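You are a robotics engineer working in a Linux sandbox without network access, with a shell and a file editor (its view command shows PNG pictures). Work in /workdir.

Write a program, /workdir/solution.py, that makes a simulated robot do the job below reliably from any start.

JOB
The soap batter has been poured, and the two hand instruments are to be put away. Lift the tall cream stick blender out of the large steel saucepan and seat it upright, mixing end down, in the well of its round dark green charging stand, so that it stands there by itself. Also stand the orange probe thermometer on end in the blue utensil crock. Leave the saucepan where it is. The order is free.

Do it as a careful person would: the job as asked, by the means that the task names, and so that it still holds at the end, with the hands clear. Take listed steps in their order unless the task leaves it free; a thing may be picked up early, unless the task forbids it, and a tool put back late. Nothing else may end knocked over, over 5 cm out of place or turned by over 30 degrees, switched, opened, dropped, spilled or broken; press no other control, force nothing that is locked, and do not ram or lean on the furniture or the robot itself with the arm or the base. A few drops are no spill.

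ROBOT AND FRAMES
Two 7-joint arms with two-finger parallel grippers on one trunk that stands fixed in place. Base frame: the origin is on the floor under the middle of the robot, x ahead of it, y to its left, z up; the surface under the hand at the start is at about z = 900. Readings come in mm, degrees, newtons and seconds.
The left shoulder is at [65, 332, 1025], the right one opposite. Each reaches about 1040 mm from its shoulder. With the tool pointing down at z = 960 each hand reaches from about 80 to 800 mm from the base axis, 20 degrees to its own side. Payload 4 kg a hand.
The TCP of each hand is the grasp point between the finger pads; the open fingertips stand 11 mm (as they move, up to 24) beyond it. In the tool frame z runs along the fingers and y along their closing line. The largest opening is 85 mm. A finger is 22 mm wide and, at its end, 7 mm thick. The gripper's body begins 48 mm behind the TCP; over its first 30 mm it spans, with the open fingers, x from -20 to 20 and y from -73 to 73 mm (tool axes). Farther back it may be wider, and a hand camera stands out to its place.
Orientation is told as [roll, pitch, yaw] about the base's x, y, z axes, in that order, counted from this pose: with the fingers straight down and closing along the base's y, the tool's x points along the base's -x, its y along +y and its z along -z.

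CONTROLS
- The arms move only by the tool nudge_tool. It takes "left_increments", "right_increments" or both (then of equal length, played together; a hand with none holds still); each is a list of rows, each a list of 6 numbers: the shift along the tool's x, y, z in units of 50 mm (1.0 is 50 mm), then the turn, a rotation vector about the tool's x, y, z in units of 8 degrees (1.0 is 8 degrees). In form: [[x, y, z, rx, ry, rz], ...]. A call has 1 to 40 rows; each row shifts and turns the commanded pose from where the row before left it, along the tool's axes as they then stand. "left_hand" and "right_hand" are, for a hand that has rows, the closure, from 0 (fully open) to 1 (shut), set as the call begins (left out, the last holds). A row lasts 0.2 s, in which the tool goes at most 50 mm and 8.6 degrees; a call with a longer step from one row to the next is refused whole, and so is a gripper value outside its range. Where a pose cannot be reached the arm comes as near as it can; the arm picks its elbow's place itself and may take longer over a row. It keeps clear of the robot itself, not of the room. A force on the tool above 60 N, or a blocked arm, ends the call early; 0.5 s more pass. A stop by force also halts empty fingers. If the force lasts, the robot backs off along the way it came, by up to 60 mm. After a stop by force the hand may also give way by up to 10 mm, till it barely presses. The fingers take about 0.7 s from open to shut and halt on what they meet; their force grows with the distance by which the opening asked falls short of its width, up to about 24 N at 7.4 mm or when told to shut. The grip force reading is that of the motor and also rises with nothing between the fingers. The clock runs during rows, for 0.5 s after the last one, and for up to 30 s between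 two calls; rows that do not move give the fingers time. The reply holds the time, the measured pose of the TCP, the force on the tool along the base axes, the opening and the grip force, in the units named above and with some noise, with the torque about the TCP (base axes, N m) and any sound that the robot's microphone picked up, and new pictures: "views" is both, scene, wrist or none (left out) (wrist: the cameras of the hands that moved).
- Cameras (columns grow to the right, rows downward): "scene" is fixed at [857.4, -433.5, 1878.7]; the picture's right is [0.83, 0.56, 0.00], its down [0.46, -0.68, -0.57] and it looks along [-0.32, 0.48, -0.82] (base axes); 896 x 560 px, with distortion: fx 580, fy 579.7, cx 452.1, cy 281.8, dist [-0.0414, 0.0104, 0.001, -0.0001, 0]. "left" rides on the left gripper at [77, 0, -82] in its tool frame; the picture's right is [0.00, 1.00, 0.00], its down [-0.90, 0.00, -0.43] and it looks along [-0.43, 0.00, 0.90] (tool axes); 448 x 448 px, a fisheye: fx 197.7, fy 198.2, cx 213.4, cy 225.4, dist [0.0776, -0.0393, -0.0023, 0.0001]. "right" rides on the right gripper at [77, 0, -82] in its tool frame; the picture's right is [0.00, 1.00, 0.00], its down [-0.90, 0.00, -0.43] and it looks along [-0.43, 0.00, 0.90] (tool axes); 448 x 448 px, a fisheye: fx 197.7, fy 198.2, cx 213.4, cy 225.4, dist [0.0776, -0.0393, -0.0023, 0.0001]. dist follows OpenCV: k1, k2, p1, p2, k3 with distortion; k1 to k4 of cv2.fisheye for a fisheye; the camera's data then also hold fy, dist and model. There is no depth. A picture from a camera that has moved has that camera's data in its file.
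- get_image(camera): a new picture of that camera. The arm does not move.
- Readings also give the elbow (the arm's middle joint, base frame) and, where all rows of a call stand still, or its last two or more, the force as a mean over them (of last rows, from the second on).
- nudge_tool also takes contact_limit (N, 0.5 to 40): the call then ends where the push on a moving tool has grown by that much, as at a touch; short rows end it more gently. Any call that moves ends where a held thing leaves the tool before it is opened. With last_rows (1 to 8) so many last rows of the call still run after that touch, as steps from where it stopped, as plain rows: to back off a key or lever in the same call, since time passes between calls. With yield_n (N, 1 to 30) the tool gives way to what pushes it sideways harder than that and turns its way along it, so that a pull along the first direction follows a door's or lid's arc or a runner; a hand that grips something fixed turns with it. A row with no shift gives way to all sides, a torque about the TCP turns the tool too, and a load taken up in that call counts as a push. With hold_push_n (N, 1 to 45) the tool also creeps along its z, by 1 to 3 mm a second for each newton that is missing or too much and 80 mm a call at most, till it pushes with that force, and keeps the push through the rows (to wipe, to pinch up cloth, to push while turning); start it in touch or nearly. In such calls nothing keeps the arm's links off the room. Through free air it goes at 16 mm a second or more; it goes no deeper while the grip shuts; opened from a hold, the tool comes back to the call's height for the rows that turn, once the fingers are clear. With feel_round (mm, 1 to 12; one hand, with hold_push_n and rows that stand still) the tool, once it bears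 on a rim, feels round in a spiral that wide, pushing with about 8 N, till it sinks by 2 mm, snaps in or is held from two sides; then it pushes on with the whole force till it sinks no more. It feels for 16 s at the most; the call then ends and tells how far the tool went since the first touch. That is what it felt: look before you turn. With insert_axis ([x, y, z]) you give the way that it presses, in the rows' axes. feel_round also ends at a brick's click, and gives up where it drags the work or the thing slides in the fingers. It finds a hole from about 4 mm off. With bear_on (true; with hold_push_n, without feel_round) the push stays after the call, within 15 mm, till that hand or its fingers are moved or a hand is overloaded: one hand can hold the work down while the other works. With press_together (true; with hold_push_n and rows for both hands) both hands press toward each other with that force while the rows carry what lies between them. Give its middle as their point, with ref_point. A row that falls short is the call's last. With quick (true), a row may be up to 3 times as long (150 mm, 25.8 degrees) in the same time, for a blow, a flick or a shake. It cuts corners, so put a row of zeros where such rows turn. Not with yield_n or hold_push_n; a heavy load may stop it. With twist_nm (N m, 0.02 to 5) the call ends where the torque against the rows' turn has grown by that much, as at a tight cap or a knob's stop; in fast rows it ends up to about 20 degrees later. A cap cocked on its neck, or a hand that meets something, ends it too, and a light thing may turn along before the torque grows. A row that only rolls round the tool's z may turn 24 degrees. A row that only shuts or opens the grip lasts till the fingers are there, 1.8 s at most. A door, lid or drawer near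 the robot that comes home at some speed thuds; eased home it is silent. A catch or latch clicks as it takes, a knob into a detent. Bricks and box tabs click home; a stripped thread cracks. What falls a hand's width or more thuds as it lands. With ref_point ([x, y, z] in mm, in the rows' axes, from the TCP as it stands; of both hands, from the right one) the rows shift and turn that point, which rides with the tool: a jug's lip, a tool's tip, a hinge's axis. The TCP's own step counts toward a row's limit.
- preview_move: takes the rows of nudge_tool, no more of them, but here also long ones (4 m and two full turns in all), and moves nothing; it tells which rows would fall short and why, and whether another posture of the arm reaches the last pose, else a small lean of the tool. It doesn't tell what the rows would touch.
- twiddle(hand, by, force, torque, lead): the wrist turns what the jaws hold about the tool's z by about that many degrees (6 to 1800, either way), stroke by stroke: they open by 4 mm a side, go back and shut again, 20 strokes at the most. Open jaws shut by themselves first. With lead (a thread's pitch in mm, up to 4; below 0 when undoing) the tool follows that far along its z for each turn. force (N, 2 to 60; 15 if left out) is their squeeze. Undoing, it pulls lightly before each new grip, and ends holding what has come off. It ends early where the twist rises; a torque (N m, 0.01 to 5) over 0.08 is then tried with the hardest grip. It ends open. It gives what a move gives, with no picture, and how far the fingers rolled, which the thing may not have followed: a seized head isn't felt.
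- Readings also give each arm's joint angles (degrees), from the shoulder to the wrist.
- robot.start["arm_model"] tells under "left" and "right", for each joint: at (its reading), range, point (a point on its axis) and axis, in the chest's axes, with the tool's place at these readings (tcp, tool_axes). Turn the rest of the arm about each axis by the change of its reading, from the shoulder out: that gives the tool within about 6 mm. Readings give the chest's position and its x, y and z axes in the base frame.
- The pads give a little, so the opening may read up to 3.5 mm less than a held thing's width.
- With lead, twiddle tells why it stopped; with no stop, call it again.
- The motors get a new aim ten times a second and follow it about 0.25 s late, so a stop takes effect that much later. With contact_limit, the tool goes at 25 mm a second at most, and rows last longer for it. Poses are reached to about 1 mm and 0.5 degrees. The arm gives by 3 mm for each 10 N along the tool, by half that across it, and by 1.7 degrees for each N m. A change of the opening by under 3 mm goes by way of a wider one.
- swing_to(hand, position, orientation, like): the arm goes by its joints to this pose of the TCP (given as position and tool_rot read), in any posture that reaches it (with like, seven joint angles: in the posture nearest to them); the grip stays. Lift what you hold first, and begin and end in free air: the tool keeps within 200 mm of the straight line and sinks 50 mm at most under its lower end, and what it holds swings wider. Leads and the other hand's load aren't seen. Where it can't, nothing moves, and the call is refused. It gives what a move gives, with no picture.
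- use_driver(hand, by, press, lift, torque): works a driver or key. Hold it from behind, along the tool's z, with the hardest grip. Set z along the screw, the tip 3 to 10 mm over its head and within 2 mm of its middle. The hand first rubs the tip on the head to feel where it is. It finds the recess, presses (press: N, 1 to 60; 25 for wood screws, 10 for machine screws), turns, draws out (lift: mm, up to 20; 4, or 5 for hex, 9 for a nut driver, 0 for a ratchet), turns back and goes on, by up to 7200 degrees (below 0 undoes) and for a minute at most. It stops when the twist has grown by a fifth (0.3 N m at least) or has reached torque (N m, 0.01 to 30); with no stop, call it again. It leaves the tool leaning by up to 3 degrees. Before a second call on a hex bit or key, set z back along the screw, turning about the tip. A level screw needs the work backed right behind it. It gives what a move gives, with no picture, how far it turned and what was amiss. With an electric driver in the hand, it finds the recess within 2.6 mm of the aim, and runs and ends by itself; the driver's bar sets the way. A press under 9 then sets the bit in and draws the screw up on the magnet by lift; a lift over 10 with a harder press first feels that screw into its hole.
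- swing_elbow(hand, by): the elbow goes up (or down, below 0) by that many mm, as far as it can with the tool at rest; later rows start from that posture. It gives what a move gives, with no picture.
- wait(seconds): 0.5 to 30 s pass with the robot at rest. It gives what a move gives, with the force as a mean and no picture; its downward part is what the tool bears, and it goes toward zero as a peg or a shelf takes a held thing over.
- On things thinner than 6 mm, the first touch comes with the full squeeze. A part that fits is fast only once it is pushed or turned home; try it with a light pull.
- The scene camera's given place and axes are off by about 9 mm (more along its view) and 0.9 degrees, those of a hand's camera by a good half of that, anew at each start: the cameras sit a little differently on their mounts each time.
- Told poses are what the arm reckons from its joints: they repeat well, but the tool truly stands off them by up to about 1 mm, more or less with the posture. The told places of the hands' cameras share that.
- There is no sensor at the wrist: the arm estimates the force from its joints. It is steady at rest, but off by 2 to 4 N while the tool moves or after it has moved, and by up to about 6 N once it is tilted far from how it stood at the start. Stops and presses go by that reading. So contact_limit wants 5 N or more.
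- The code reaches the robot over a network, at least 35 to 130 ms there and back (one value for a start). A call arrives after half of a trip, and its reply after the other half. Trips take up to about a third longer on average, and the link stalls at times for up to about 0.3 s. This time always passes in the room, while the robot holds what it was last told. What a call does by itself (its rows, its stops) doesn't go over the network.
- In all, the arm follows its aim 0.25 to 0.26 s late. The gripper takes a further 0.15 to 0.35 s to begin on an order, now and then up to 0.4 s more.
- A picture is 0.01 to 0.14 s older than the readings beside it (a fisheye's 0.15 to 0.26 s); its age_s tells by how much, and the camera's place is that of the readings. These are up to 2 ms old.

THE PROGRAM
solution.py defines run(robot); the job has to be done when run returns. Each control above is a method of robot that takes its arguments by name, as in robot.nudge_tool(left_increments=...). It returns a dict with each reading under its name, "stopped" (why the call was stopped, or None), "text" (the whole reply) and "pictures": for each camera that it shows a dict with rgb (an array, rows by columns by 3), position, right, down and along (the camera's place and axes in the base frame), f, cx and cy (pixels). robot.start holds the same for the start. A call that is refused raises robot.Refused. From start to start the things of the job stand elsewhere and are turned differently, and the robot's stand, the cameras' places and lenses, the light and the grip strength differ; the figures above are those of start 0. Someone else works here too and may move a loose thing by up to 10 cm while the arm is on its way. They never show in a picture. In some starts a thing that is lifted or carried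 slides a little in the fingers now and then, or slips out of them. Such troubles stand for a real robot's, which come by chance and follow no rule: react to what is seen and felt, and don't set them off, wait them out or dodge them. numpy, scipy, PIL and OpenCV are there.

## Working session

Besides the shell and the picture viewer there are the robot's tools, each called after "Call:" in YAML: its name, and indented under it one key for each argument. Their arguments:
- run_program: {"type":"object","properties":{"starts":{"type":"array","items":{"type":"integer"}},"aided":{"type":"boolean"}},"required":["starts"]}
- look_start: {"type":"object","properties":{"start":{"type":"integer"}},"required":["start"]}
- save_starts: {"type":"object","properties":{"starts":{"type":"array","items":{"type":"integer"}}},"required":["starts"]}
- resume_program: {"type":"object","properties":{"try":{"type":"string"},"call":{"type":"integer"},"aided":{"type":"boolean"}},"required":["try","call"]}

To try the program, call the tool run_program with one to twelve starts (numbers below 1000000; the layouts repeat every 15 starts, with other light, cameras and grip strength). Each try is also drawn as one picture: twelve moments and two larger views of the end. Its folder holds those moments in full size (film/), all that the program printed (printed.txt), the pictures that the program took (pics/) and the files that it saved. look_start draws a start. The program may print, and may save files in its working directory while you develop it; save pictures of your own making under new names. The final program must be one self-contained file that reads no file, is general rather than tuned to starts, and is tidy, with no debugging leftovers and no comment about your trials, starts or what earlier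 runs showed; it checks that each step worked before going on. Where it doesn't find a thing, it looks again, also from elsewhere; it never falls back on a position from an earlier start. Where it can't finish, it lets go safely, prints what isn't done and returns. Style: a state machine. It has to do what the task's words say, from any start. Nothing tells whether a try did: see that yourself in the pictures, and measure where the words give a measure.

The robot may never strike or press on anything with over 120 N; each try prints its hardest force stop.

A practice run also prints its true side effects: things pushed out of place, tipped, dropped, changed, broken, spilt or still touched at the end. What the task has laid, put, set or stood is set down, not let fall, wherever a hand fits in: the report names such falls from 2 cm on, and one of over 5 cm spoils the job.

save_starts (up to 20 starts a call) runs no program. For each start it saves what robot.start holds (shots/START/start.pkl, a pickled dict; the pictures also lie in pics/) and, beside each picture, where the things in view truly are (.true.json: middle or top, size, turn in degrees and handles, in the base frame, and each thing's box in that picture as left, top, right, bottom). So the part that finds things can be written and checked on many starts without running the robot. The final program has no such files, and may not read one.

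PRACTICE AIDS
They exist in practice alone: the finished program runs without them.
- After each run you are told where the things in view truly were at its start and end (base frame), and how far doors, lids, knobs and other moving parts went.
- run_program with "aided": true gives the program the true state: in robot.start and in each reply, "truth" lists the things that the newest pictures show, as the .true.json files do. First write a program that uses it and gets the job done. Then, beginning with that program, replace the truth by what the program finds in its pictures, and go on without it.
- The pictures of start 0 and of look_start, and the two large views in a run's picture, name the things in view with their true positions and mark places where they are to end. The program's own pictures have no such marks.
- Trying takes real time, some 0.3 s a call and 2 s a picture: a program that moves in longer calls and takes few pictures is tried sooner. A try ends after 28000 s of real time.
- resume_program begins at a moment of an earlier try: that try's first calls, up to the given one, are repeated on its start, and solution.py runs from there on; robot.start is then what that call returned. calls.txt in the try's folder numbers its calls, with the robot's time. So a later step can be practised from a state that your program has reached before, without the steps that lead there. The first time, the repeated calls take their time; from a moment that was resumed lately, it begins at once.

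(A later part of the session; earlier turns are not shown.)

View /workdir/runs/006_start5/film.png

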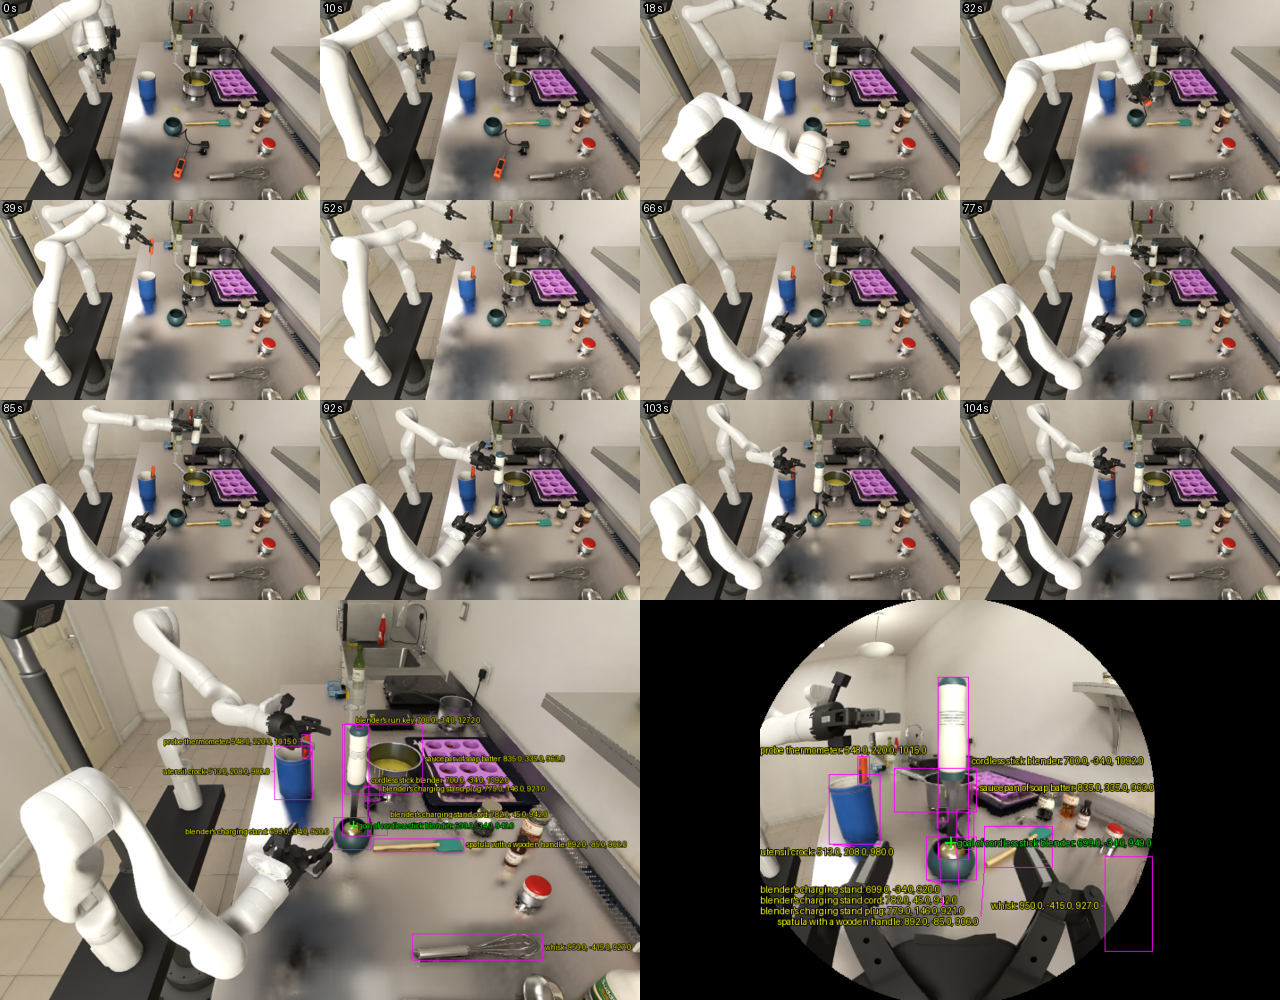

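```bash
cd /workdir; ls; ls dev runs; wc -l dev/*.py; cat dev/p1_geom.py dev/p2_kin.py
```

```text
dev
pics
runs
shots
solution.py
start0
dev:
aided_job.py
base.py
cam.py
m1.py
m2.py
mont.py
p1_geom.py
p2_kin.py
p4_body.py
t_kin.py
t_plan.py

runs:
002_start0
003_start0
005_start0
005_start12
006_start1
006_start2
006_start3
006_start4
006_start5
006_start6
  140 dev/aided_job.py
   31 dev/base.py
   29 dev/cam.py
   22 dev/m1.py
   19 dev/m2.py
   13 dev/mont.py
  110 dev/p1_geom.py
  118 dev/p2_kin.py
  282 dev/p4_body.py
   16 dev/t_kin.py
   13 dev/t_plan.py
  793 total
"""Puts the thermometer into the utensil crock and the stick blender into its stand."""
import itertools
import warnings
from collections import namedtuple

import cv2
import numpy as np
from scipy.optimize import least_squares
from scipy.spatial.transform import Rotation

HANDS = ('right', 'left')
UP = np.array([0.0, 0.0, 1.0])
TOOL_DOWN = np.diag([-1.0, 1.0, -1.0])

# Sizes in mm.
COUNTER = 900.0
STAND_RADIUS, STAND_HEIGHT, WELL_RADIUS, WELL_FLOOR = 56.0, 40.0, 39.0, 12.0
CROCK_RADIUS, CROCK_HEIGHT, CROCK_FLOOR = 61.0, 160.0, 6.0
PAN_HEIGHT, PAN_FLOOR = 126.0, 5.0
BLENDER_HEIGHT, BLENDER_GRIP, BLENDER_WIDTH = 361.0, 290.0, 44.0
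CASE_LENGTH, CASE_WIDTH, CASE_THICKNESS, PROBE_LENGTH = 97.0, 32.0, 18.0, 116.0


# ---------------------------------------------------------------- geometry

class Pose(namedtuple('Pose', 'p R')):
    """A place p and axes R (as columns) in the base frame."""

    def __matmul__(self, other):
        return Pose(self.p + self.R @ other.p, self.R @ other.R)

    def inverse(self):
        return Pose(-self.R.T @ self.p, self.R.T)

    def at(self, points):
        return self.p + np.asarray(points, float) @ self.R.T

    def shifted(self, by):
        return Pose(self.p + by, self.R)

    def backed(self, mm):
        return self.shifted(-mm * self.R[:, 2])


def unit(v):
    v = np.asarray(v, float)
    return v / np.maximum(np.linalg.norm(v, axis=-1, keepdims=True), 1e-9)


def turn(axis, degrees):
    return Rotation.from_rotvec(unit(axis) * np.radians(degrees)).as_matrix()


def heading(degrees):
    return np.array([np.cos(np.radians(degrees)), np.sin(np.radians(degrees)), 0.0])


def bearing(v):
    return float(np.degrees(np.arctan2(v[1], v[0])))


def angle_between(a, b):
    return float(np.degrees(np.arccos(np.clip(unit(a) @ unit(b), -1, 1))))


def axes_from(z, x):
    """Axes with this z, whose x is as near to the given x as can be."""
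    z = unit(z)
    x = unit(x - z * np.dot(x, z))
    return np.column_stack([x, np.cross(z, x), z])


def facing(azimuth, dip):
    """Tool axes that point along azimuth, dip degrees under level, with the camera on top."""
    return axes_from(heading(azimuth), UP) @ turn([0, 1, 0], -dip)


def rotvec(a, b):
    """The turn from axes a to axes b, in degrees about a's axes."""
    return Rotation.from_matrix(a.T @ b).as_rotvec(degrees=True)


def blend(a, b, t):
    step = Rotation.from_rotvec(rotvec(a.R, b.R) * t, degrees=True).as_matrix()
    return Pose(a.p + (b.p - a.p) * t, a.R @ step)


def line(*corners):
    """Closely spaced poses along straight lines through the corners."""
    poses = [corners[0]]
    for a, b in zip(corners, corners[1:]):
        count = int(max(np.linalg.norm(b.p - a.p) / 20, np.linalg.norm(rotvec(a.R, b.R)) / 6)) + 1
        poses += [blend(a, b, (i + 1) / count) for i in range(count)]
    return poses


def rows_along(poses, mm, degrees):
    """Rows for nudge_tool that follow the poses, mm or degrees a row, starting and ending softly."""
    steps = [max(np.linalg.norm(b.p - a.p) / mm, np.linalg.norm(rotvec(a.R, b.R)) / degrees, 1e-6)
             for a, b in zip(poses, poses[1:])]
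    marks = np.concatenate([[0], np.cumsum(steps)])
    count = int(marks[-1]) + 3
    speed = np.minimum(np.minimum(np.arange(count) + 1, count - np.arange(count)) / 3, 1)
    rows, last = [], poses[0]
    for mark in np.cumsum(speed) / speed.sum() * marks[-1]:
        i = min(np.searchsorted(marks, mark, 'right') - 1, len(steps) - 1)
        pose = blend(poses[i], poses[i + 1], (mark - marks[i]) / steps[i])
        rows.append([*map(float, last.R.T @ (pose.p - last.p) / 50), *map(float, rotvec(last.R, pose.R) / 8)])
        last = pose
    return rows


# ---------------------------------------------------------------- arms and the room they need

def hand_balls(opening):
    """Balls (x, y, z, radius) in the tool frame that cover the hand, its camera and the wrist."""
    tip = np.interp(opening, [0, 32, 55, 85], [24, 22.5, 19.5, 11])
    balls = [(0, 0, -z, 41) for z in (115, 160, 205, 250)]
    balls += [(0, 0, -310, 56), (80, 0, -97, 24), (-42, 0, -100, 25)]
    for side in (-1, 1):
        balls += [(0, 20 * side, -68, 21), (60, 25 * side, -155, 25)]
        for x in (-6, 6):
            balls += [(x, side * (opening / 2 + 5), tip - z, 5) for z in (5, 25)]
            balls += [(x, side * ((1 - t) * (opening / 2 + 22) + t * 60), (1 - t) * (tip - 43) - t * 76, 9)
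                      for t in (0, 0.5, 1)]
    return np.array(balls, float)


def balls_at(pose, balls):
    return np.column_stack([pose.at(balls[:, :3]), balls[:, 3]])


def gap(balls, posts, others=None):
    """The least distance of the balls from upright posts (x, y, radius, top) and from other balls."""
    balls = balls.reshape(-1, 4)
    least = np.inf
    for x, y, radius, top in posts:
        out = np.hypot(balls[:, 0] - x, balls[:, 1] - y) - radius
        over = balls[:, 2] - top
        apart = np.hypot(np.maximum(out, 0), np.maximum(over, 0)) + np.minimum(np.maximum(out, over), 0)
        least = min(least, (apart - balls[:, 3]).min())
    if others is not None:
        apart = np.linalg.norm(balls[:, None, :3] - others[:, :3], axis=-1)
        least = min(least, (apart - balls[:, None, 3] - others[:, 3]).min())
    return least


class Arm:
    """The kinematics of one arm. Postures are rows of seven joint angles in degrees."""

    def __init__(self, model, chest):
        self.zero = np.array(model['at'])
        self.low, self.high = np.array(model['range']).T
        self.points = chest.at(model['point'])
        self.axes = unit(np.array(model['axis']) @ chest.R.T)
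        tool = np.array(model['tool_axes'])
        self.tool = chest @ Pose(np.array(model['tcp']), axes_from(tool[2], tool[0]))
        self.shoulder = self.points[1]

    def chain(self, q):
        """For each posture: the joints' points and axes, and the tool's place and axes."""
        R, shift = np.tile(np.eye(3), (len(q), 1, 1)), np.zeros((len(q), 3))
        points, axes = [], []
        for point, axis, angle in zip(self.points, self.axes, np.radians(q - self.zero).T):
            points.append(R @ point + shift)
            axes.append(R @ axis)
            R = R @ Rotation.from_rotvec(np.outer(angle, axis)).as_matrix()
            shift = points[-1] - R @ point
        return np.stack(points, 1), np.stack(axes, 1), R @ self.tool.p + shift, R @ self.tool.R

    def poses(self, q):
        return [Pose(p, R) for p, R in zip(*self.chain(q)[2:])]

    def balls(self, q, carried):
        """For each posture: the balls of the arm's links and those that ride with the tool."""
        points, _, p, R = self.chain(q)
        links = [points[:, a] + (points[:, b] - points[:, a]) * t
                 for a, b in ((1, 3), (3, 5)) for t in (0.25, 0.5, 0.75, 1)]
        centres = np.concatenate([np.stack(links, 1), p[:, None] + carried[:, :3] @ R.transpose(0, 2, 1)], 1)
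        radii = np.concatenate([np.full(len(links), 55.0), carried[:, 3]])
        return np.concatenate([centres, np.tile(radii, (len(q), 1))[..., None]], -1)

    def solve(self, goals, q, rounds, easy=0.0):
        """Leads each posture to its goal; easy draws the elbow into the arm's upright plane."""
        places, turns = np.array([g.p for g in goals]), np.array([g.R for g in goals])
        q = np.array(q, float)
        for i in range(rounds):
            points, axes, p, R = self.chain(q)
            error = np.hstack([(places - p) / 300, Rotation.from_matrix(turns @ R.transpose(0, 2, 1)).as_rotvec()])
            J = np.concatenate([np.cross(axes, p[:, None] - points) / 300, axes], -1)
            pull = np.zeros_like(q)
            if i < rounds - 4:
                pull[:, 2] = -easy * np.radians(q[:, 2])
                pull += 2 * easy * np.radians(np.clip(q, self.low + 20, self.high - 20) - q)
            rest = error - np.einsum('nij,ni->nj', J, pull)
            weights = np.linalg.solve(J.transpose(0, 2, 1) @ J + 2e-3 * np.eye(6), rest[..., None])
            step = np.degrees((J @ weights)[..., 0] + pull)
            step /= np.maximum(np.abs(step).max(1, keepdims=True) / 25, 1)
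            q = np.clip(q + step, self.low, self.high)
        return q, np.linalg.norm(error, axis=1) < 0.01

    def strain(self, q):
        """A cost that grows near the joints' ends and with an elbow or forearm that is turned out."""
        room = np.minimum(q - self.low, self.high - q)
        cost = (np.maximum(22 - room, 0) ** 2).sum(-1) / 100 + (q[..., 2] / 50) ** 2 + (q[..., 4] / 110) ** 2
        cost += np.exp(-(q[..., 5] / 25) ** 2) * (q[..., 4] / 40) ** 2
        return np.where(room.min(-1) < 4, np.inf, cost)

    def postures(self, goals):
        """For each goal the easiest posture that reaches it, and its strain (infinite if there is none)."""
        wrists = [(0, 70, -110), (0, 70, 0), (0, 70, 110), (0, -30, 0), (50, -50, -50), (-50, -50, 50)]
        seeds = []
        for goal in goals:
            swing = bearing(goal.backed(310).p - self.shoulder) * np.sign(self.axes[0, 2])
            seeds += [(swing, 20, 0, 80, *wrist) for wrist in wrists]
        q, reached = self.solve([goal for goal in goals for _ in wrists], seeds, 30, easy=0.3)
        cost = np.where(reached, self.strain(q), np.inf).reshape(len(goals), -1)
        return q.reshape(len(goals), -1, 7)[np.arange(len(goals)), cost.argmin(1)], cost.min(1)

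    def follow(self, q, poses):
        """The postures in which the arm would follow the poses from q, or None if it can't."""
        track = [np.asarray(q, float)]
        for pose in poses[1:]:
            q, reached = self.solve([pose], track[-1:], 4)
            if not reached[0] or np.abs(q[0] - track[-1]).max() > 25:
                return None
            track.append(q[0])
        return np.array(track)
```

```bash
cd /workdir; cat dev/p4_body.py dev/aided_job.py dev/cam.py dev/mont.py dev/t_plan.py
```

```text
# ---------------------------------------------------------------- moving

class Trouble(Exception):
    """A step could not be done as planned."""


class Body:
    """The robot's controls, its latest readings, and moves that keep clear of what is known."""

    def __init__(self, robot):
        self.robot = robot
        self.now = robot.start
        chest = Pose(np.array(self.now['chest position']), np.array(self.now['chest axes']).T)
        self.arms = {hand: Arm(self.now['arm_model'][hand], chest) for hand in HANDS}
        self.loads = {hand: np.zeros((0, 4)) for hand in HANDS}

    def pose(self, hand):
        R = Rotation.from_euler('xyz', self.now[hand + '_tool_rot'], degrees=True).as_matrix()
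        return Pose(np.array(self.now[hand + '_position']), R @ TOOL_DOWN)

    def joints(self, hand):
        return np.array(self.now[hand + '_joint angles'])

    def opening(self, hand):
        return self.now[hand + '_opening']

    def force(self, hand):
        return np.array(self.now[hand + '_contact_force'])

    def carried(self, hand):
        return np.vstack([hand_balls(self.opening(hand)), self.loads[hand]])

    def balls(self, hand):
        return self.arms[hand].balls(self.joints(hand)[None], self.carried(hand))[0]

    def rest(self):
        self.now = self.robot.wait(seconds=0.5)

    def set_fingers(self, hand, opening):
        self.now = self.robot.nudge_tool(**{hand + '_increments': [[0.0] * 6] * 5,
                                            hand + '_hand': float(np.clip(1 - opening / 85, 0, 1))})

    def reaches(self, hand, poses):
        rows = rows_along(poses, 40, 8)
        if len(rows) > 40:
            rows = rows_along(poses, len(rows) * 1.2, len(rows) * 0.24)
        return 'fall short' not in self.robot.preview_move(**{hand + '_increments': rows})['text']

    def play(self, hand, poses, mm=35.0, degrees=7.5, **stops):
        """Follows the poses; tells whether the move ran to its end."""
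        rows = rows_along(poses, mm, degrees)
        for i in range(0, len(rows), 40):
            self.now = self.robot.nudge_tool(**{hand + '_increments': rows[i:i + 40]}, **stops)
            if self.now['stopped']:
                return False
        return True

    def glide(self, hand, *corners, **options):
        return self.play(hand, line(self.pose(hand), *corners), **options)

    def is_at(self, hand, goal, mm=6.0):
        pose = self.pose(hand)
        return np.linalg.norm(pose.p - goal.p) < mm and np.linalg.norm(rotvec(pose.R, goal.R)) < 3

    def swing(self, hand, posture, pose):
        with warnings.catch_warnings():
            warnings.simplefilter('ignore')
            angles = Rotation.from_matrix(pose.R @ TOOL_DOWN).as_euler('xyz', degrees=True)
        self.now = self.robot.swing_to(hand=hand, position=pose.p.tolist(), orientation=angles.tolist(),
                                       like=posture.tolist())
        return not self.now['stopped']

    def routes(self, hand, goal, posture, posts):
        """Ways to the goal, best first: a rise, postures to swing through, and a descent."""
        arm, carried = self.arms[hand], self.carried(hand)
        others = self.balls(other(hand))

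        def risers(pose, q):
            base = min(gap(arm.balls(q[None], carried), posts), 8) - 3
            for rise in (0, 60, 130, 200):
                track = arm.follow(q, line(pose, pose.shifted(rise * UP)))
                if track is None or (rise and gap(arm.balls(track, carried), posts) < base):
                    return
                yield rise, track[-1]

        found = []
        ends = itertools.product(risers(self.pose(hand), self.joints(hand)), risers(goal, posture))
        for ((rise, a), (drop, b)), arch in itertools.product(ends, (0, 1, 2, 3)):
            legs = max(int(np.abs(b - a).max() / 110) + 1, 3 if arch else 1)
            t = np.linspace(0, 1, legs + 1)[:, None]
            stops = a + (b - a) * t + np.sin(np.pi * t) * arch * np.array([0, -8, 0, -3, 0, 0, 0])
            stops = np.clip(stops, arm.low + 1, arm.high - 1)
            balls = arm.balls(np.vstack([np.linspace(*leg, 16) for leg in zip(stops, stops[1:])]), carried)
            room = min(gap(balls, posts + [COUNTER_POST]), gap(balls[::2], [], others) - 10)
            if room > 3:
                found.append(((rise + drop) / 30 + arch * 1.5 + max(35 - room, 0), rise, stops[1:], drop))
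        return [route[1:] for route in sorted(found, key=lambda route: route[0])]

    def travel(self, hand, goal, posts, posture=None):
        """Takes the hand through free air to the goal."""
        arm = self.arms[hand]
        if posture is None:
            (posture,), (strain,) = arm.postures([goal])
            if np.isinf(strain):
                raise Trouble('a pose is out of reach')
        routes = self.routes(hand, goal, posture, posts)
        if not routes:
            raise Trouble('no clear way for the %s arm' % hand)
        rise, stops, drop = routes[0]
        poses = arm.poses(stops)[:-1] + [goal.shifted(drop * UP)]
        print('   route', hand, rise, len(stops), drop)
        arrived = not rise or self.glide(hand, self.pose(hand).shifted(rise * UP))
        arrived = arrived and all(self.swing(hand, q, pose) for q, pose in zip(stops, poses))
        if not (arrived and (not drop or self.glide(hand, goal)) and self.is_at(hand, goal)):
            raise Trouble('the %s arm did not get to its goal: %s' % (hand, self.now['stopped']))


COUNTER_POST = (0.0, 0.0, 5000.0, COUNTER)


def other(hand):
    return HANDS[1 - HANDS.index(hand)]


# ---------------------------------------------------------------- choosing grips

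# The thermometer's frame lies in the middle of its case, x toward the probe, z out of its upper face.
TIP = np.array([CASE_LENGTH / 2 + PROBE_LENGTH, 0, 0])
THERMOMETER_BALLS = np.array([(x, 0, 0, 17) for x in (-34, -11, 11, 34)] + [(x, 0, 0, 3) for x in range(60, 170, 21)], float)
CASE_OPENING = 54.0
LEAN = [6]
Plan = namedtuple('Plan', 'cost hand pose posture')


def thermometer_grip(thermometer, lean, side, roll):
    """The tool's pose for a pinch of the lying case, leaning toward the probe, camera on either side."""
    along = unit(thermometer.R[:, 0] * [1, 1, 0])
    R = turn(along, roll) @ turn(np.cross(along, UP), lean) @ axes_from(-UP, side * along)
    p = thermometer.p - 16 * along - 15 * R[:, 2]
    tips = [np.array([x, y, z]) @ R.T for x in (-11, 11) for y, z in ((-23, 22.5), (23, 22.5), (-34, 19.5), (34, 19.5))]
    p[2] = COUNTER + 2.5 - min(tip[2] for tip in tips)
    return Pose(p, R)


def thermometer_in_crock(crock, azimuth, lean):
    """The thermometer standing on its tip, its back leaning toward azimuth, just short of the rim."""
    R = facing(azimuth, lean) @ np.diag([-1.0, 1.0, -1.0])
    foot = np.sign(lean) * 42 - (CROCK_HEIGHT - CROCK_FLOOR) * np.tan(np.radians(lean))
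    tip = np.array([*crock, COUNTER + CROCK_FLOOR]) + foot * heading(azimuth)
    return Pose(tip - R @ TIP, R)


def crowding(pose, opening, posts):
    """A cost that grows as the hand at this pose comes near the posts."""
    room = gap(balls_at(pose, hand_balls(opening)), posts)
    return (max(22 - room, 0) / 10) ** 2 if room > 1 else np.inf


def release_plans(body, hand, held, crock, posts):
    """Poses in which the hand may stand the thermometer in the crock; held is its pose in the tool frame."""
    arm = body.arms[hand]
    choices = [(lean, thermometer_in_crock(crock, azimuth, lean) @ held.inverse())
               for lean in (LEAN[0], -LEAN[0]) for azimuth in range(0, 360, 20)]
    choices = [(crowding(pose, CASE_OPENING, posts), pose) for lean, pose in choices]
    choices = [(cost, pose) for cost, pose in choices if np.isfinite(cost)]
    if not choices:
        return []
    above = [pose.shifted(CROCK_HOVER * UP) for _, pose in choices]
    high, strain = arm.postures(above)
    low, reached = arm.solve([pose for _, pose in choices], high, 12)
    strain = strain + np.where(reached, arm.strain(low), np.inf)
    return [Plan(cost + s, hand, pose, q) for (cost, pose), s, q in zip(choices, strain, high) if np.isfinite(s)]


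CROCK_HOVER = CROCK_HEIGHT - CROCK_FLOOR + 32
CASE_HOVER = 85.0


def thermometer_plans(body, thermometer, crock, posts):
    """Grips on the lying thermometer from which the crock can be reached too, best first."""
    plans = []
    for hand, side, lean in itertools.product(HANDS, (-1, 1), range(-20, 41, 10)):
        arm, rolls = body.arms[hand], (0, -10, 10)
        grips = [thermometer_grip(thermometer, lean, side, roll) for roll in rolls]
        if balls_at(grips[0], hand_balls(CASE_OPENING)[:7])[:, 2:] .dot([1, -1]).min() < COUNTER + 12:
            continue
        high, strain = arm.postures([grip.shifted(CASE_HOVER * UP) for grip in grips])
        low, reached = arm.solve(grips, high, 10)
        strain = strain + np.where(reached, arm.strain(low), np.inf)
        if np.isinf(strain).all():
            continue
        releases = release_plans(body, hand, grips[0].inverse() @ thermometer, crock, posts)
        for roll, grip, q, cost in zip(rolls, grips, high, strain):
            cost += crowding(grip, CASE_OPENING, posts) + abs(roll) / 8 + ((lean - 20) / 25) ** 2
            cost += min((r.cost + effort(q, r.posture) for r in releases), default=np.inf)
            cost += effort(body.joints(hand), q) / 2 + 1.5 * (hand == 'left')
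            if np.isfinite(cost):
                plans.append(Plan(cost, hand, grip, q))
    return sorted(plans, key=lambda plan: plan.cost)


def effort(a, b):
    return float(np.abs(a - b).sum()) / 300


# The blender's frame lies in the middle of its foot, z along its axis.
BLENDER_BALLS = np.array([(0, 0, 12, 33)] + [(0, 0, z, 12) for z in range(50, 180, 25)]
                         + [(0, 0, z, 26) for z in range(200, 350, 28)], float)
BLENDER_HOVER = 110.0


def blender_grip(blender, azimuth, dip):
    R = facing(azimuth, dip)
    return Pose(blender.at([0, 0, BLENDER_GRIP]) - 4 * R[:, 2], R)


def blender_plans(body, blender, stand, posts):
    """Pairs of the tool's poses at the blender and at the stand, best first."""
    arm = body.arms['left']
    seated = Pose(np.array([*stand, COUNTER + WELL_FLOOR]), np.eye(3))
    plans = []
    for dip in (4, 14):
        best = []
        for place in (blender, seated):
            straight = bearing(place.p - arm.shoulder)
            grips = [blender_grip(place, straight + off, dip) for off in range(-45, 46, 15)]
            q, cost = arm.postures(grips)
            for moved in ([g.backed(BLENDER_HOVER) for g in grips], [g.shifted(170 * UP) for g in grips]):
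                near, reached = arm.solve(moved, q, 12)
                cost = cost + np.where(reached, arm.strain(near), np.inf)
            for i, grip in enumerate(grips):
                cost[i] += max(crowding(grip.backed(mm), 85, posts) for mm in (0, BLENDER_HOVER))
            best.append((cost.min(), grips[cost.argmin()]))
        plans.append((best[0][0] + best[1][0] + dip / 30, best[0][1], best[1][1]))
    return [plan[1:] for plan in sorted(plans, key=lambda plan: plan[0]) if np.isfinite(plan[0])]


def carry_routes(body, goal, posts):
    """Upright ways for the held blender to the goal, best first: up, across, down."""
    arm, start, carried = body.arms['left'], body.pose('left'), body.carried('left')
    others = body.balls('right')
    across = np.cross(UP, unit(goal.p - start.p))
    found = []
    for rise, bow in itertools.product((0, 50, 100), (0, 70, -70, 140, -140)):
        top = max(start.p[2], goal.p[2]) + rise
        a, b = (pose.shifted((top - pose.p[2]) * UP) for pose in (start, goal))
        over = [blend(a, b, t).shifted(bow * np.sin(np.pi * t) * across) for t in np.linspace(0, 1, 9)]
        poses = line(start, *over, goal)
        track = arm.follow(body.joints('left'), poses)
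        if track is not None:
            balls = arm.balls(track, carried)
            room = min(gap(balls, posts), gap(balls[::2], [], others))
            if room > 5:
                found.append((rise / 25 + abs(bow) / 40 + max(35 - room, 0) / 2 + arm.strain(track).max(), poses))
    return [poses for _, poses in sorted(found, key=lambda item: item[0])]


CAMERA = np.array([77.0, 0.0, -82.0])


def viewpoint(eye, azimuth, dip):
    R = facing(azimuth, dip)
    return Pose(eye - R @ CAMERA, R)


def watch_plans(body, hand, place, azimuth, posts, screens):
    """Poses from which the hand's camera sees an upright blender at this place, looking along about azimuth."""
    foot = np.array([*place, COUNTER + STAND_HEIGHT])
    choices = []
    for off, reach, (height, dip) in itertools.product(range(-60, 61, 15), (320, 400), ((240, -3), (330, 10))):
        eye = foot - reach * heading(azimuth + off) + height * UP
        pose = viewpoint(eye, azimuth + off, dip)
        sight = np.column_stack([np.linspace(foot, eye, 20), np.full(20, 40.0)])
        room = gap(balls_at(pose, hand_balls(85)), posts + [COUNTER_POST])
        if room > 30:
            hidden = max(-gap(sight, screens), 0) / 10
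            choices.append(((off / 35) ** 2 + reach / 200 + height / 300 + hidden, pose))
    q, strain = body.arms[hand].postures([pose for _, pose in choices])
    plans = [Plan(cost + s, hand, pose, posture) for (cost, pose), s, posture in zip(choices, strain, q)]
    return sorted((plan for plan in plans if np.isfinite(plan.cost)), key=lambda plan: plan.cost)


import pickle
np.set_printoptions(precision=1, suppress=True, linewidth=200)
PARK = {'left': Pose(np.array([480.0, 600.0, 1340.0]), facing(25, 25)), 'right': Pose(np.array([480.0, -560.0, 1340.0]), facing(-25, 25))}


def run(robot):
    log = []
    try:
        job(robot, log)
    except Exception as e:
        print('FAILED', repr(e))
        for i in range(2):
            robot.wait(seconds=1)
            for c in ('left', 'right', 'scene'): r = robot.get_image(camera=c)
            print([(t['name'], t['centre'], t.get('tilt'), t.get('yaw')) for t in r['truth']])
    finally:
        pickle.dump(log, open('log.pkl', 'wb'))


def job(robot, log):
    body = Body(robot)
    T = {}
    def note(r, tag):
        for t in r['truth']: T[t['name']] = t
        for name, pic in r['pictures'].items():
            log.append(dict(tag=tag, name=name, pic={k: v for k, v in pic.items() if k != 'rgb'}, truth=r['truth'], now={k: v for k, v in body.now.items() if k not in ('pictures', 'truth', 'text')}))
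    def look(tag, *cams):
        body.rest()
        for c in cams: note(robot.get_image(camera=c), tag)
        t, b = T['probe thermometer'], T['cordless stick blender']
        h = 'left' if tag.startswith('bl') or body.opening('left') < 80 else 'right'
        inhand = body.pose(h).inverse().at((b if tag.startswith('bl') else t)['centre'])
        print(tag, 't=%.0f' % body.now['time'], 'TH', t['centre'], t['yaw'], t['tilt'], 'BL', b['centre'], b['tilt'], 'open', body.opening(h), 'inhand', inhand)
    note(robot.start, 'start')
    xy = lambda n: np.array(T[n]['centre'][:2])
    crock = lambda: xy('utensil crock')
    stand = lambda: xy("blender's charging stand")
    def blender():
        t = T['cordless stick blender']
        return Pose(np.array([*t['centre'][:2], t['foot_top_z'][0]]), np.eye(3))
    def thermo():
        t = T['probe thermometer']; a = -heading(t['yaw'])
        return Pose(np.array(t['centre']) - a * 58, axes_from(UP, a))
    pan = blender().p[:2]
    low = lambda top=1060: [(*crock(), 62 if top == 1060 else 72, top), (*pan, 135, 1030), (*stand(), 56, 940)]
    posts = lambda top=1060: low(top) + [(*blender().p[:2], 33, 1270)]
    LEAN[0] = (4, 7, 10)[int(robot.start['pictures']['scene']['f']) % 3]; print('LEAN', LEAN)
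    plan = thermometer_plans(body, thermo(), crock(), posts())[0]
    hand = plan.hand
    body.travel(other(hand), PARK[other(hand)], posts())
    print('park', body.joints(other(hand)))
    look('park', other(hand))
    for _ in range(3):
        seen = thermo()
        plan = [p for p in thermometer_plans(body, seen, crock(), posts()) if p.hand == hand][0]
        body.set_fingers(hand, CASE_OPENING)
        body.travel(hand, plan.pose.shifted(CASE_HOVER * UP), posts(), plan.posture)
        print('hover', hand, body.joints(hand), plan.posture)
        look('th_hover', hand, 'scene')
        if np.linalg.norm(thermo().p - seen.p) > 3: print('MOVED'); continue
        body.glide(hand, plan.pose.shifted(25 * UP))
        body.glide(hand, plan.pose, contact_limit=10)
        look('th_at', hand)
        if np.linalg.norm(thermo().p - seen.p) > 3: print('MOVED late'); body.glide(hand, plan.pose.shifted(CASE_HOVER * UP)); continue
        break
    print('stopped', body.now['stopped'], body.pose(hand).p - plan.pose.p, body.force(hand))
    body.set_fingers(hand, 0)
    print('grip', body.opening(hand), body.now[hand + '_gripper_force'], body.force(hand))
    held = body.pose(hand).inverse() @ thermo()
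    body.glide(hand, body.pose(hand).shifted(40 * UP), mm=15)
    print('lift', body.now['stopped'])
    look('th_lift', hand)
    body.loads[hand] = balls_at(held, THERMOMETER_BALLS)
    for _ in range(3):
        c = crock()
        rel = sorted(release_plans(body, hand, held, c, posts()), key=lambda r: r.cost + effort(body.joints(hand), r.posture))[0]
        body.travel(hand, rel.pose.shifted(CROCK_HOVER * UP), posts(), rel.posture)
        print('over', body.joints(hand), rel.posture)
        look('th_over', hand, other(hand), 'scene')
        if np.linalg.norm(crock() - c) < 3: break
        print('CROCK MOVED')
    body.glide(hand, rel.pose.shifted(12 * UP - 8 * np.sign(-(rel.pose @ held).R[:, 0] @ heading(bearing(rel.pose.R[:, 2]))) * heading(bearing(rel.pose.R[:, 2]))), rel.pose.shifted(12 * UP))
    look('th_in', hand)
    f0 = body.force(hand)
    body.glide(hand, rel.pose.shifted(-5 * UP), mm=2, contact_limit=6)
    print('set', body.now['stopped'], body.pose(hand).p - rel.pose.p, body.force(hand) - f0)
    look('th_set', hand)
    body.set_fingers(hand, CASE_OPENING)
    body.loads[hand] = np.zeros((0, 4))
    look('th_free', hand)
    body.glide(hand, body.pose(hand).backed(40), body.pose(hand).backed(80).shifted(60 * UP))
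    look('th_done', hand, 'scene')
    body.set_fingers(hand, 85)

    grip, seat = blender_plans(body, blender(), stand(), low(1125))[0]
    if hand == 'left': body.travel('left', PARK['left'], posts(1125))
    w = watch_plans(body, 'right', stand(), bearing(seat.R[:, 2]) + 90, posts(1125), low(1125)[:1])[0]
    body.travel('right', w.pose, posts(1125), w.posture)
    print('watch', body.joints('right'), w.posture, w.pose.p, bearing(w.pose.R[:, 2]) - bearing(seat.R[:, 2]))
    look('watch', 'right')
    for _ in range(3):
        b = blender()
        grip, seat = blender_plans(body, b, stand(), low(1125))[0]
        body.travel('left', grip.backed(BLENDER_HOVER + 50).shifted(70 * UP), posts(1125))
        look('bl_far', 'left')
        body.glide('left', grip.backed(BLENDER_HOVER - 30))
        look('bl_hover', 'left')
        if np.linalg.norm(blender().p - b.p) < 3: break
        print('BLENDER MOVED')
    body.glide('left', grip, mm=20)
    print('at', body.joints('left'))
    look('bl_at', 'left')
    f0 = body.force('left')
    body.set_fingers('left', 0)
    look('bl_grip', 'left')
    print('grip', body.opening('left'), body.now['left_gripper_force'], body.force('left') - f0)
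    held = body.pose('left').inverse() @ blender()
    body.glide('left', body.pose('left').shifted(160 * UP), mm=20)
    print('lift', body.now['stopped'])
    look('bl_lift', 'left', 'scene')
    print('weight', body.force('left') - f0)
    body.loads['left'] = balls_at(held, BLENDER_BALLS)
    goal = Pose(np.array([*stand(), 912.0]), np.eye(3))
    seat = Pose(goal.p - seat.R @ held.p, seat.R)
    routes = carry_routes(body, seat.shifted(55 * UP), low(1125))
    print('routes', len(routes), body.reaches('left', routes[0]))
    body.play('left', routes[0], mm=25)
    print('carry', body.now['stopped'], body.joints('left'))
    look('bl_over', 'left', 'right', 'scene')
    f0 = body.force('left')
    body.glide('left', seat.shifted(-6 * UP), mm=3, contact_limit=8)
    print('seat', body.now['stopped'], body.pose('left').p - seat.p, body.force('left') - f0)
    look('bl_set', 'left', 'right')
    print('rest', body.pose('left').p - seat.p, body.force('left') - f0, body.now['left_ft_torque'])
    body.set_fingers('left', 85)
    body.loads['left'] = np.zeros((0, 4))
    body.glide('left', body.pose('left').backed(BLENDER_HOVER), mm=20)
    look('bl_done', 'left', 'right', 'scene')
import json, numpy as np, cv2
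from PIL import Image

def load(path):
    d = json.load(open(path.replace('.png', '.json')))
    d['rgb'] = np.array(Image.open(path).convert('RGB'))
    return d

def project(c, P):
    P = np.asarray(P, float)
    A = np.array([c['right'], c['down'], c['along']])
    q = (P - np.array(c['position'])) @ A.T
    k = c['dist']
    if c['model'] == 'fisheye':
        r = np.hypot(q[..., 0], q[..., 1]) + 1e-9
        t = np.arctan2(r, q[..., 2]); t2 = t * t
        s = t * (1 + t2 * (k[0] + t2 * (k[1] + t2 * (k[2] + t2 * k[3])))) / r
        x, y = q[..., 0] * s, q[..., 1] * s
    else:
        a, b = q[..., 0] / q[..., 2], q[..., 1] / q[..., 2]; r2 = a * a + b * b
        s = 1 + r2 * (k[0] + r2 * (k[1] + r2 * k[4]))
        x = a * s + 2 * k[2] * a * b + k[3] * (r2 + 2 * a * a)
        y = b * s + k[2] * (r2 + 2 * b * b) + 2 * k[3] * a * b
    return np.stack([c['f'] * x + c['cx'], c['fy'] * y + c['cy']], -1)

def plane(c, O, U, V, us, vs):
    P = np.array(O) + us[None, :, None] * np.array(U) + vs[:, None, None] * np.array(V)
    p = project(c, P).astype(np.float32)
    return cv2.remap(c['rgb'], p[..., 0], p[..., 1], cv2.INTER_CUBIC)
import sys, glob
from PIL import Image, ImageDraw
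out, cols, size = sys.argv[1], int(sys.argv[2]), int(sys.argv[3])
fs = sys.argv[4:]
rows = (len(fs) + cols - 1) // cols
I0 = Image.open(fs[0]); h = int(size * I0.height / I0.width)
im = Image.new('RGB', (cols * size, rows * h))
for i, f in enumerate(fs):
    I = Image.open(f).convert('RGB'); s = min(size / I.width, h / I.height)
    I = I.resize((int(I.width * s), int(I.height * s)), Image.LANCZOS)
    ImageDraw.Draw(I).text((2, 2), f[-38:], fill=(255, 255, 0))
    im.paste(I, ((i % cols) * size, (i // cols) * h))
im.save(out)
import pickle, json, time, sys
for f in ('p1_geom.py', 'p2_kin.py', 'p4_body.py'): exec(open(f).read())
np.set_printoptions(precision=0, suppress=True, linewidth=200)
class Fake: pass
for s in range(15):
    st = pickle.load(open(f'../shots/{s}/start.pkl', 'rb')); T = {t['name']: t for t in json.load(open(f'../shots/{s}/pics/000_scene.true.json'))['things']}
    r = Fake(); r.start = st; body = Body(r)
    t = T['probe thermometer']; a = -heading(t['yaw'])
    th = Pose(np.array(t['centre']) - a * 58, axes_from(UP, a)); c = T['utensil crock']['centre'][:2]; b = T['cordless stick blender']['centre']; sd = T["blender's charging stand"]['centre']
    posts = [(*c, 62, 1060), (*b[:2], 33, 1270), (*b[:2], 135, 1030), (*sd[:2], 56, 940)]
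    t0 = time.time(); plans = thermometer_plans(body, th, c, posts); dt = time.time() - t0
    p = plans[0]; rel = sorted(release_plans(body, p.hand, p.pose.inverse() @ th, c, posts), key=lambda r: r.cost + effort(p.posture, r.posture))[0]
    print(s, len(plans), round(dt, 1), p.hand, round(p.cost, 2), 'lean %.0f side %.0f roll %.0f' % (np.degrees(np.arcsin(p.pose.R[:, 2] @ a)), np.sign(p.pose.R[:, 0] @ a), np.degrees(np.arcsin(p.pose.R[2, 1]))), p.posture, rel.posture, 'gap %.0f %.0f' % (gap(balls_at(p.pose, hand_balls(54)), posts), gap(balls_at(rel.pose, hand_balls(54)), posts)))
```

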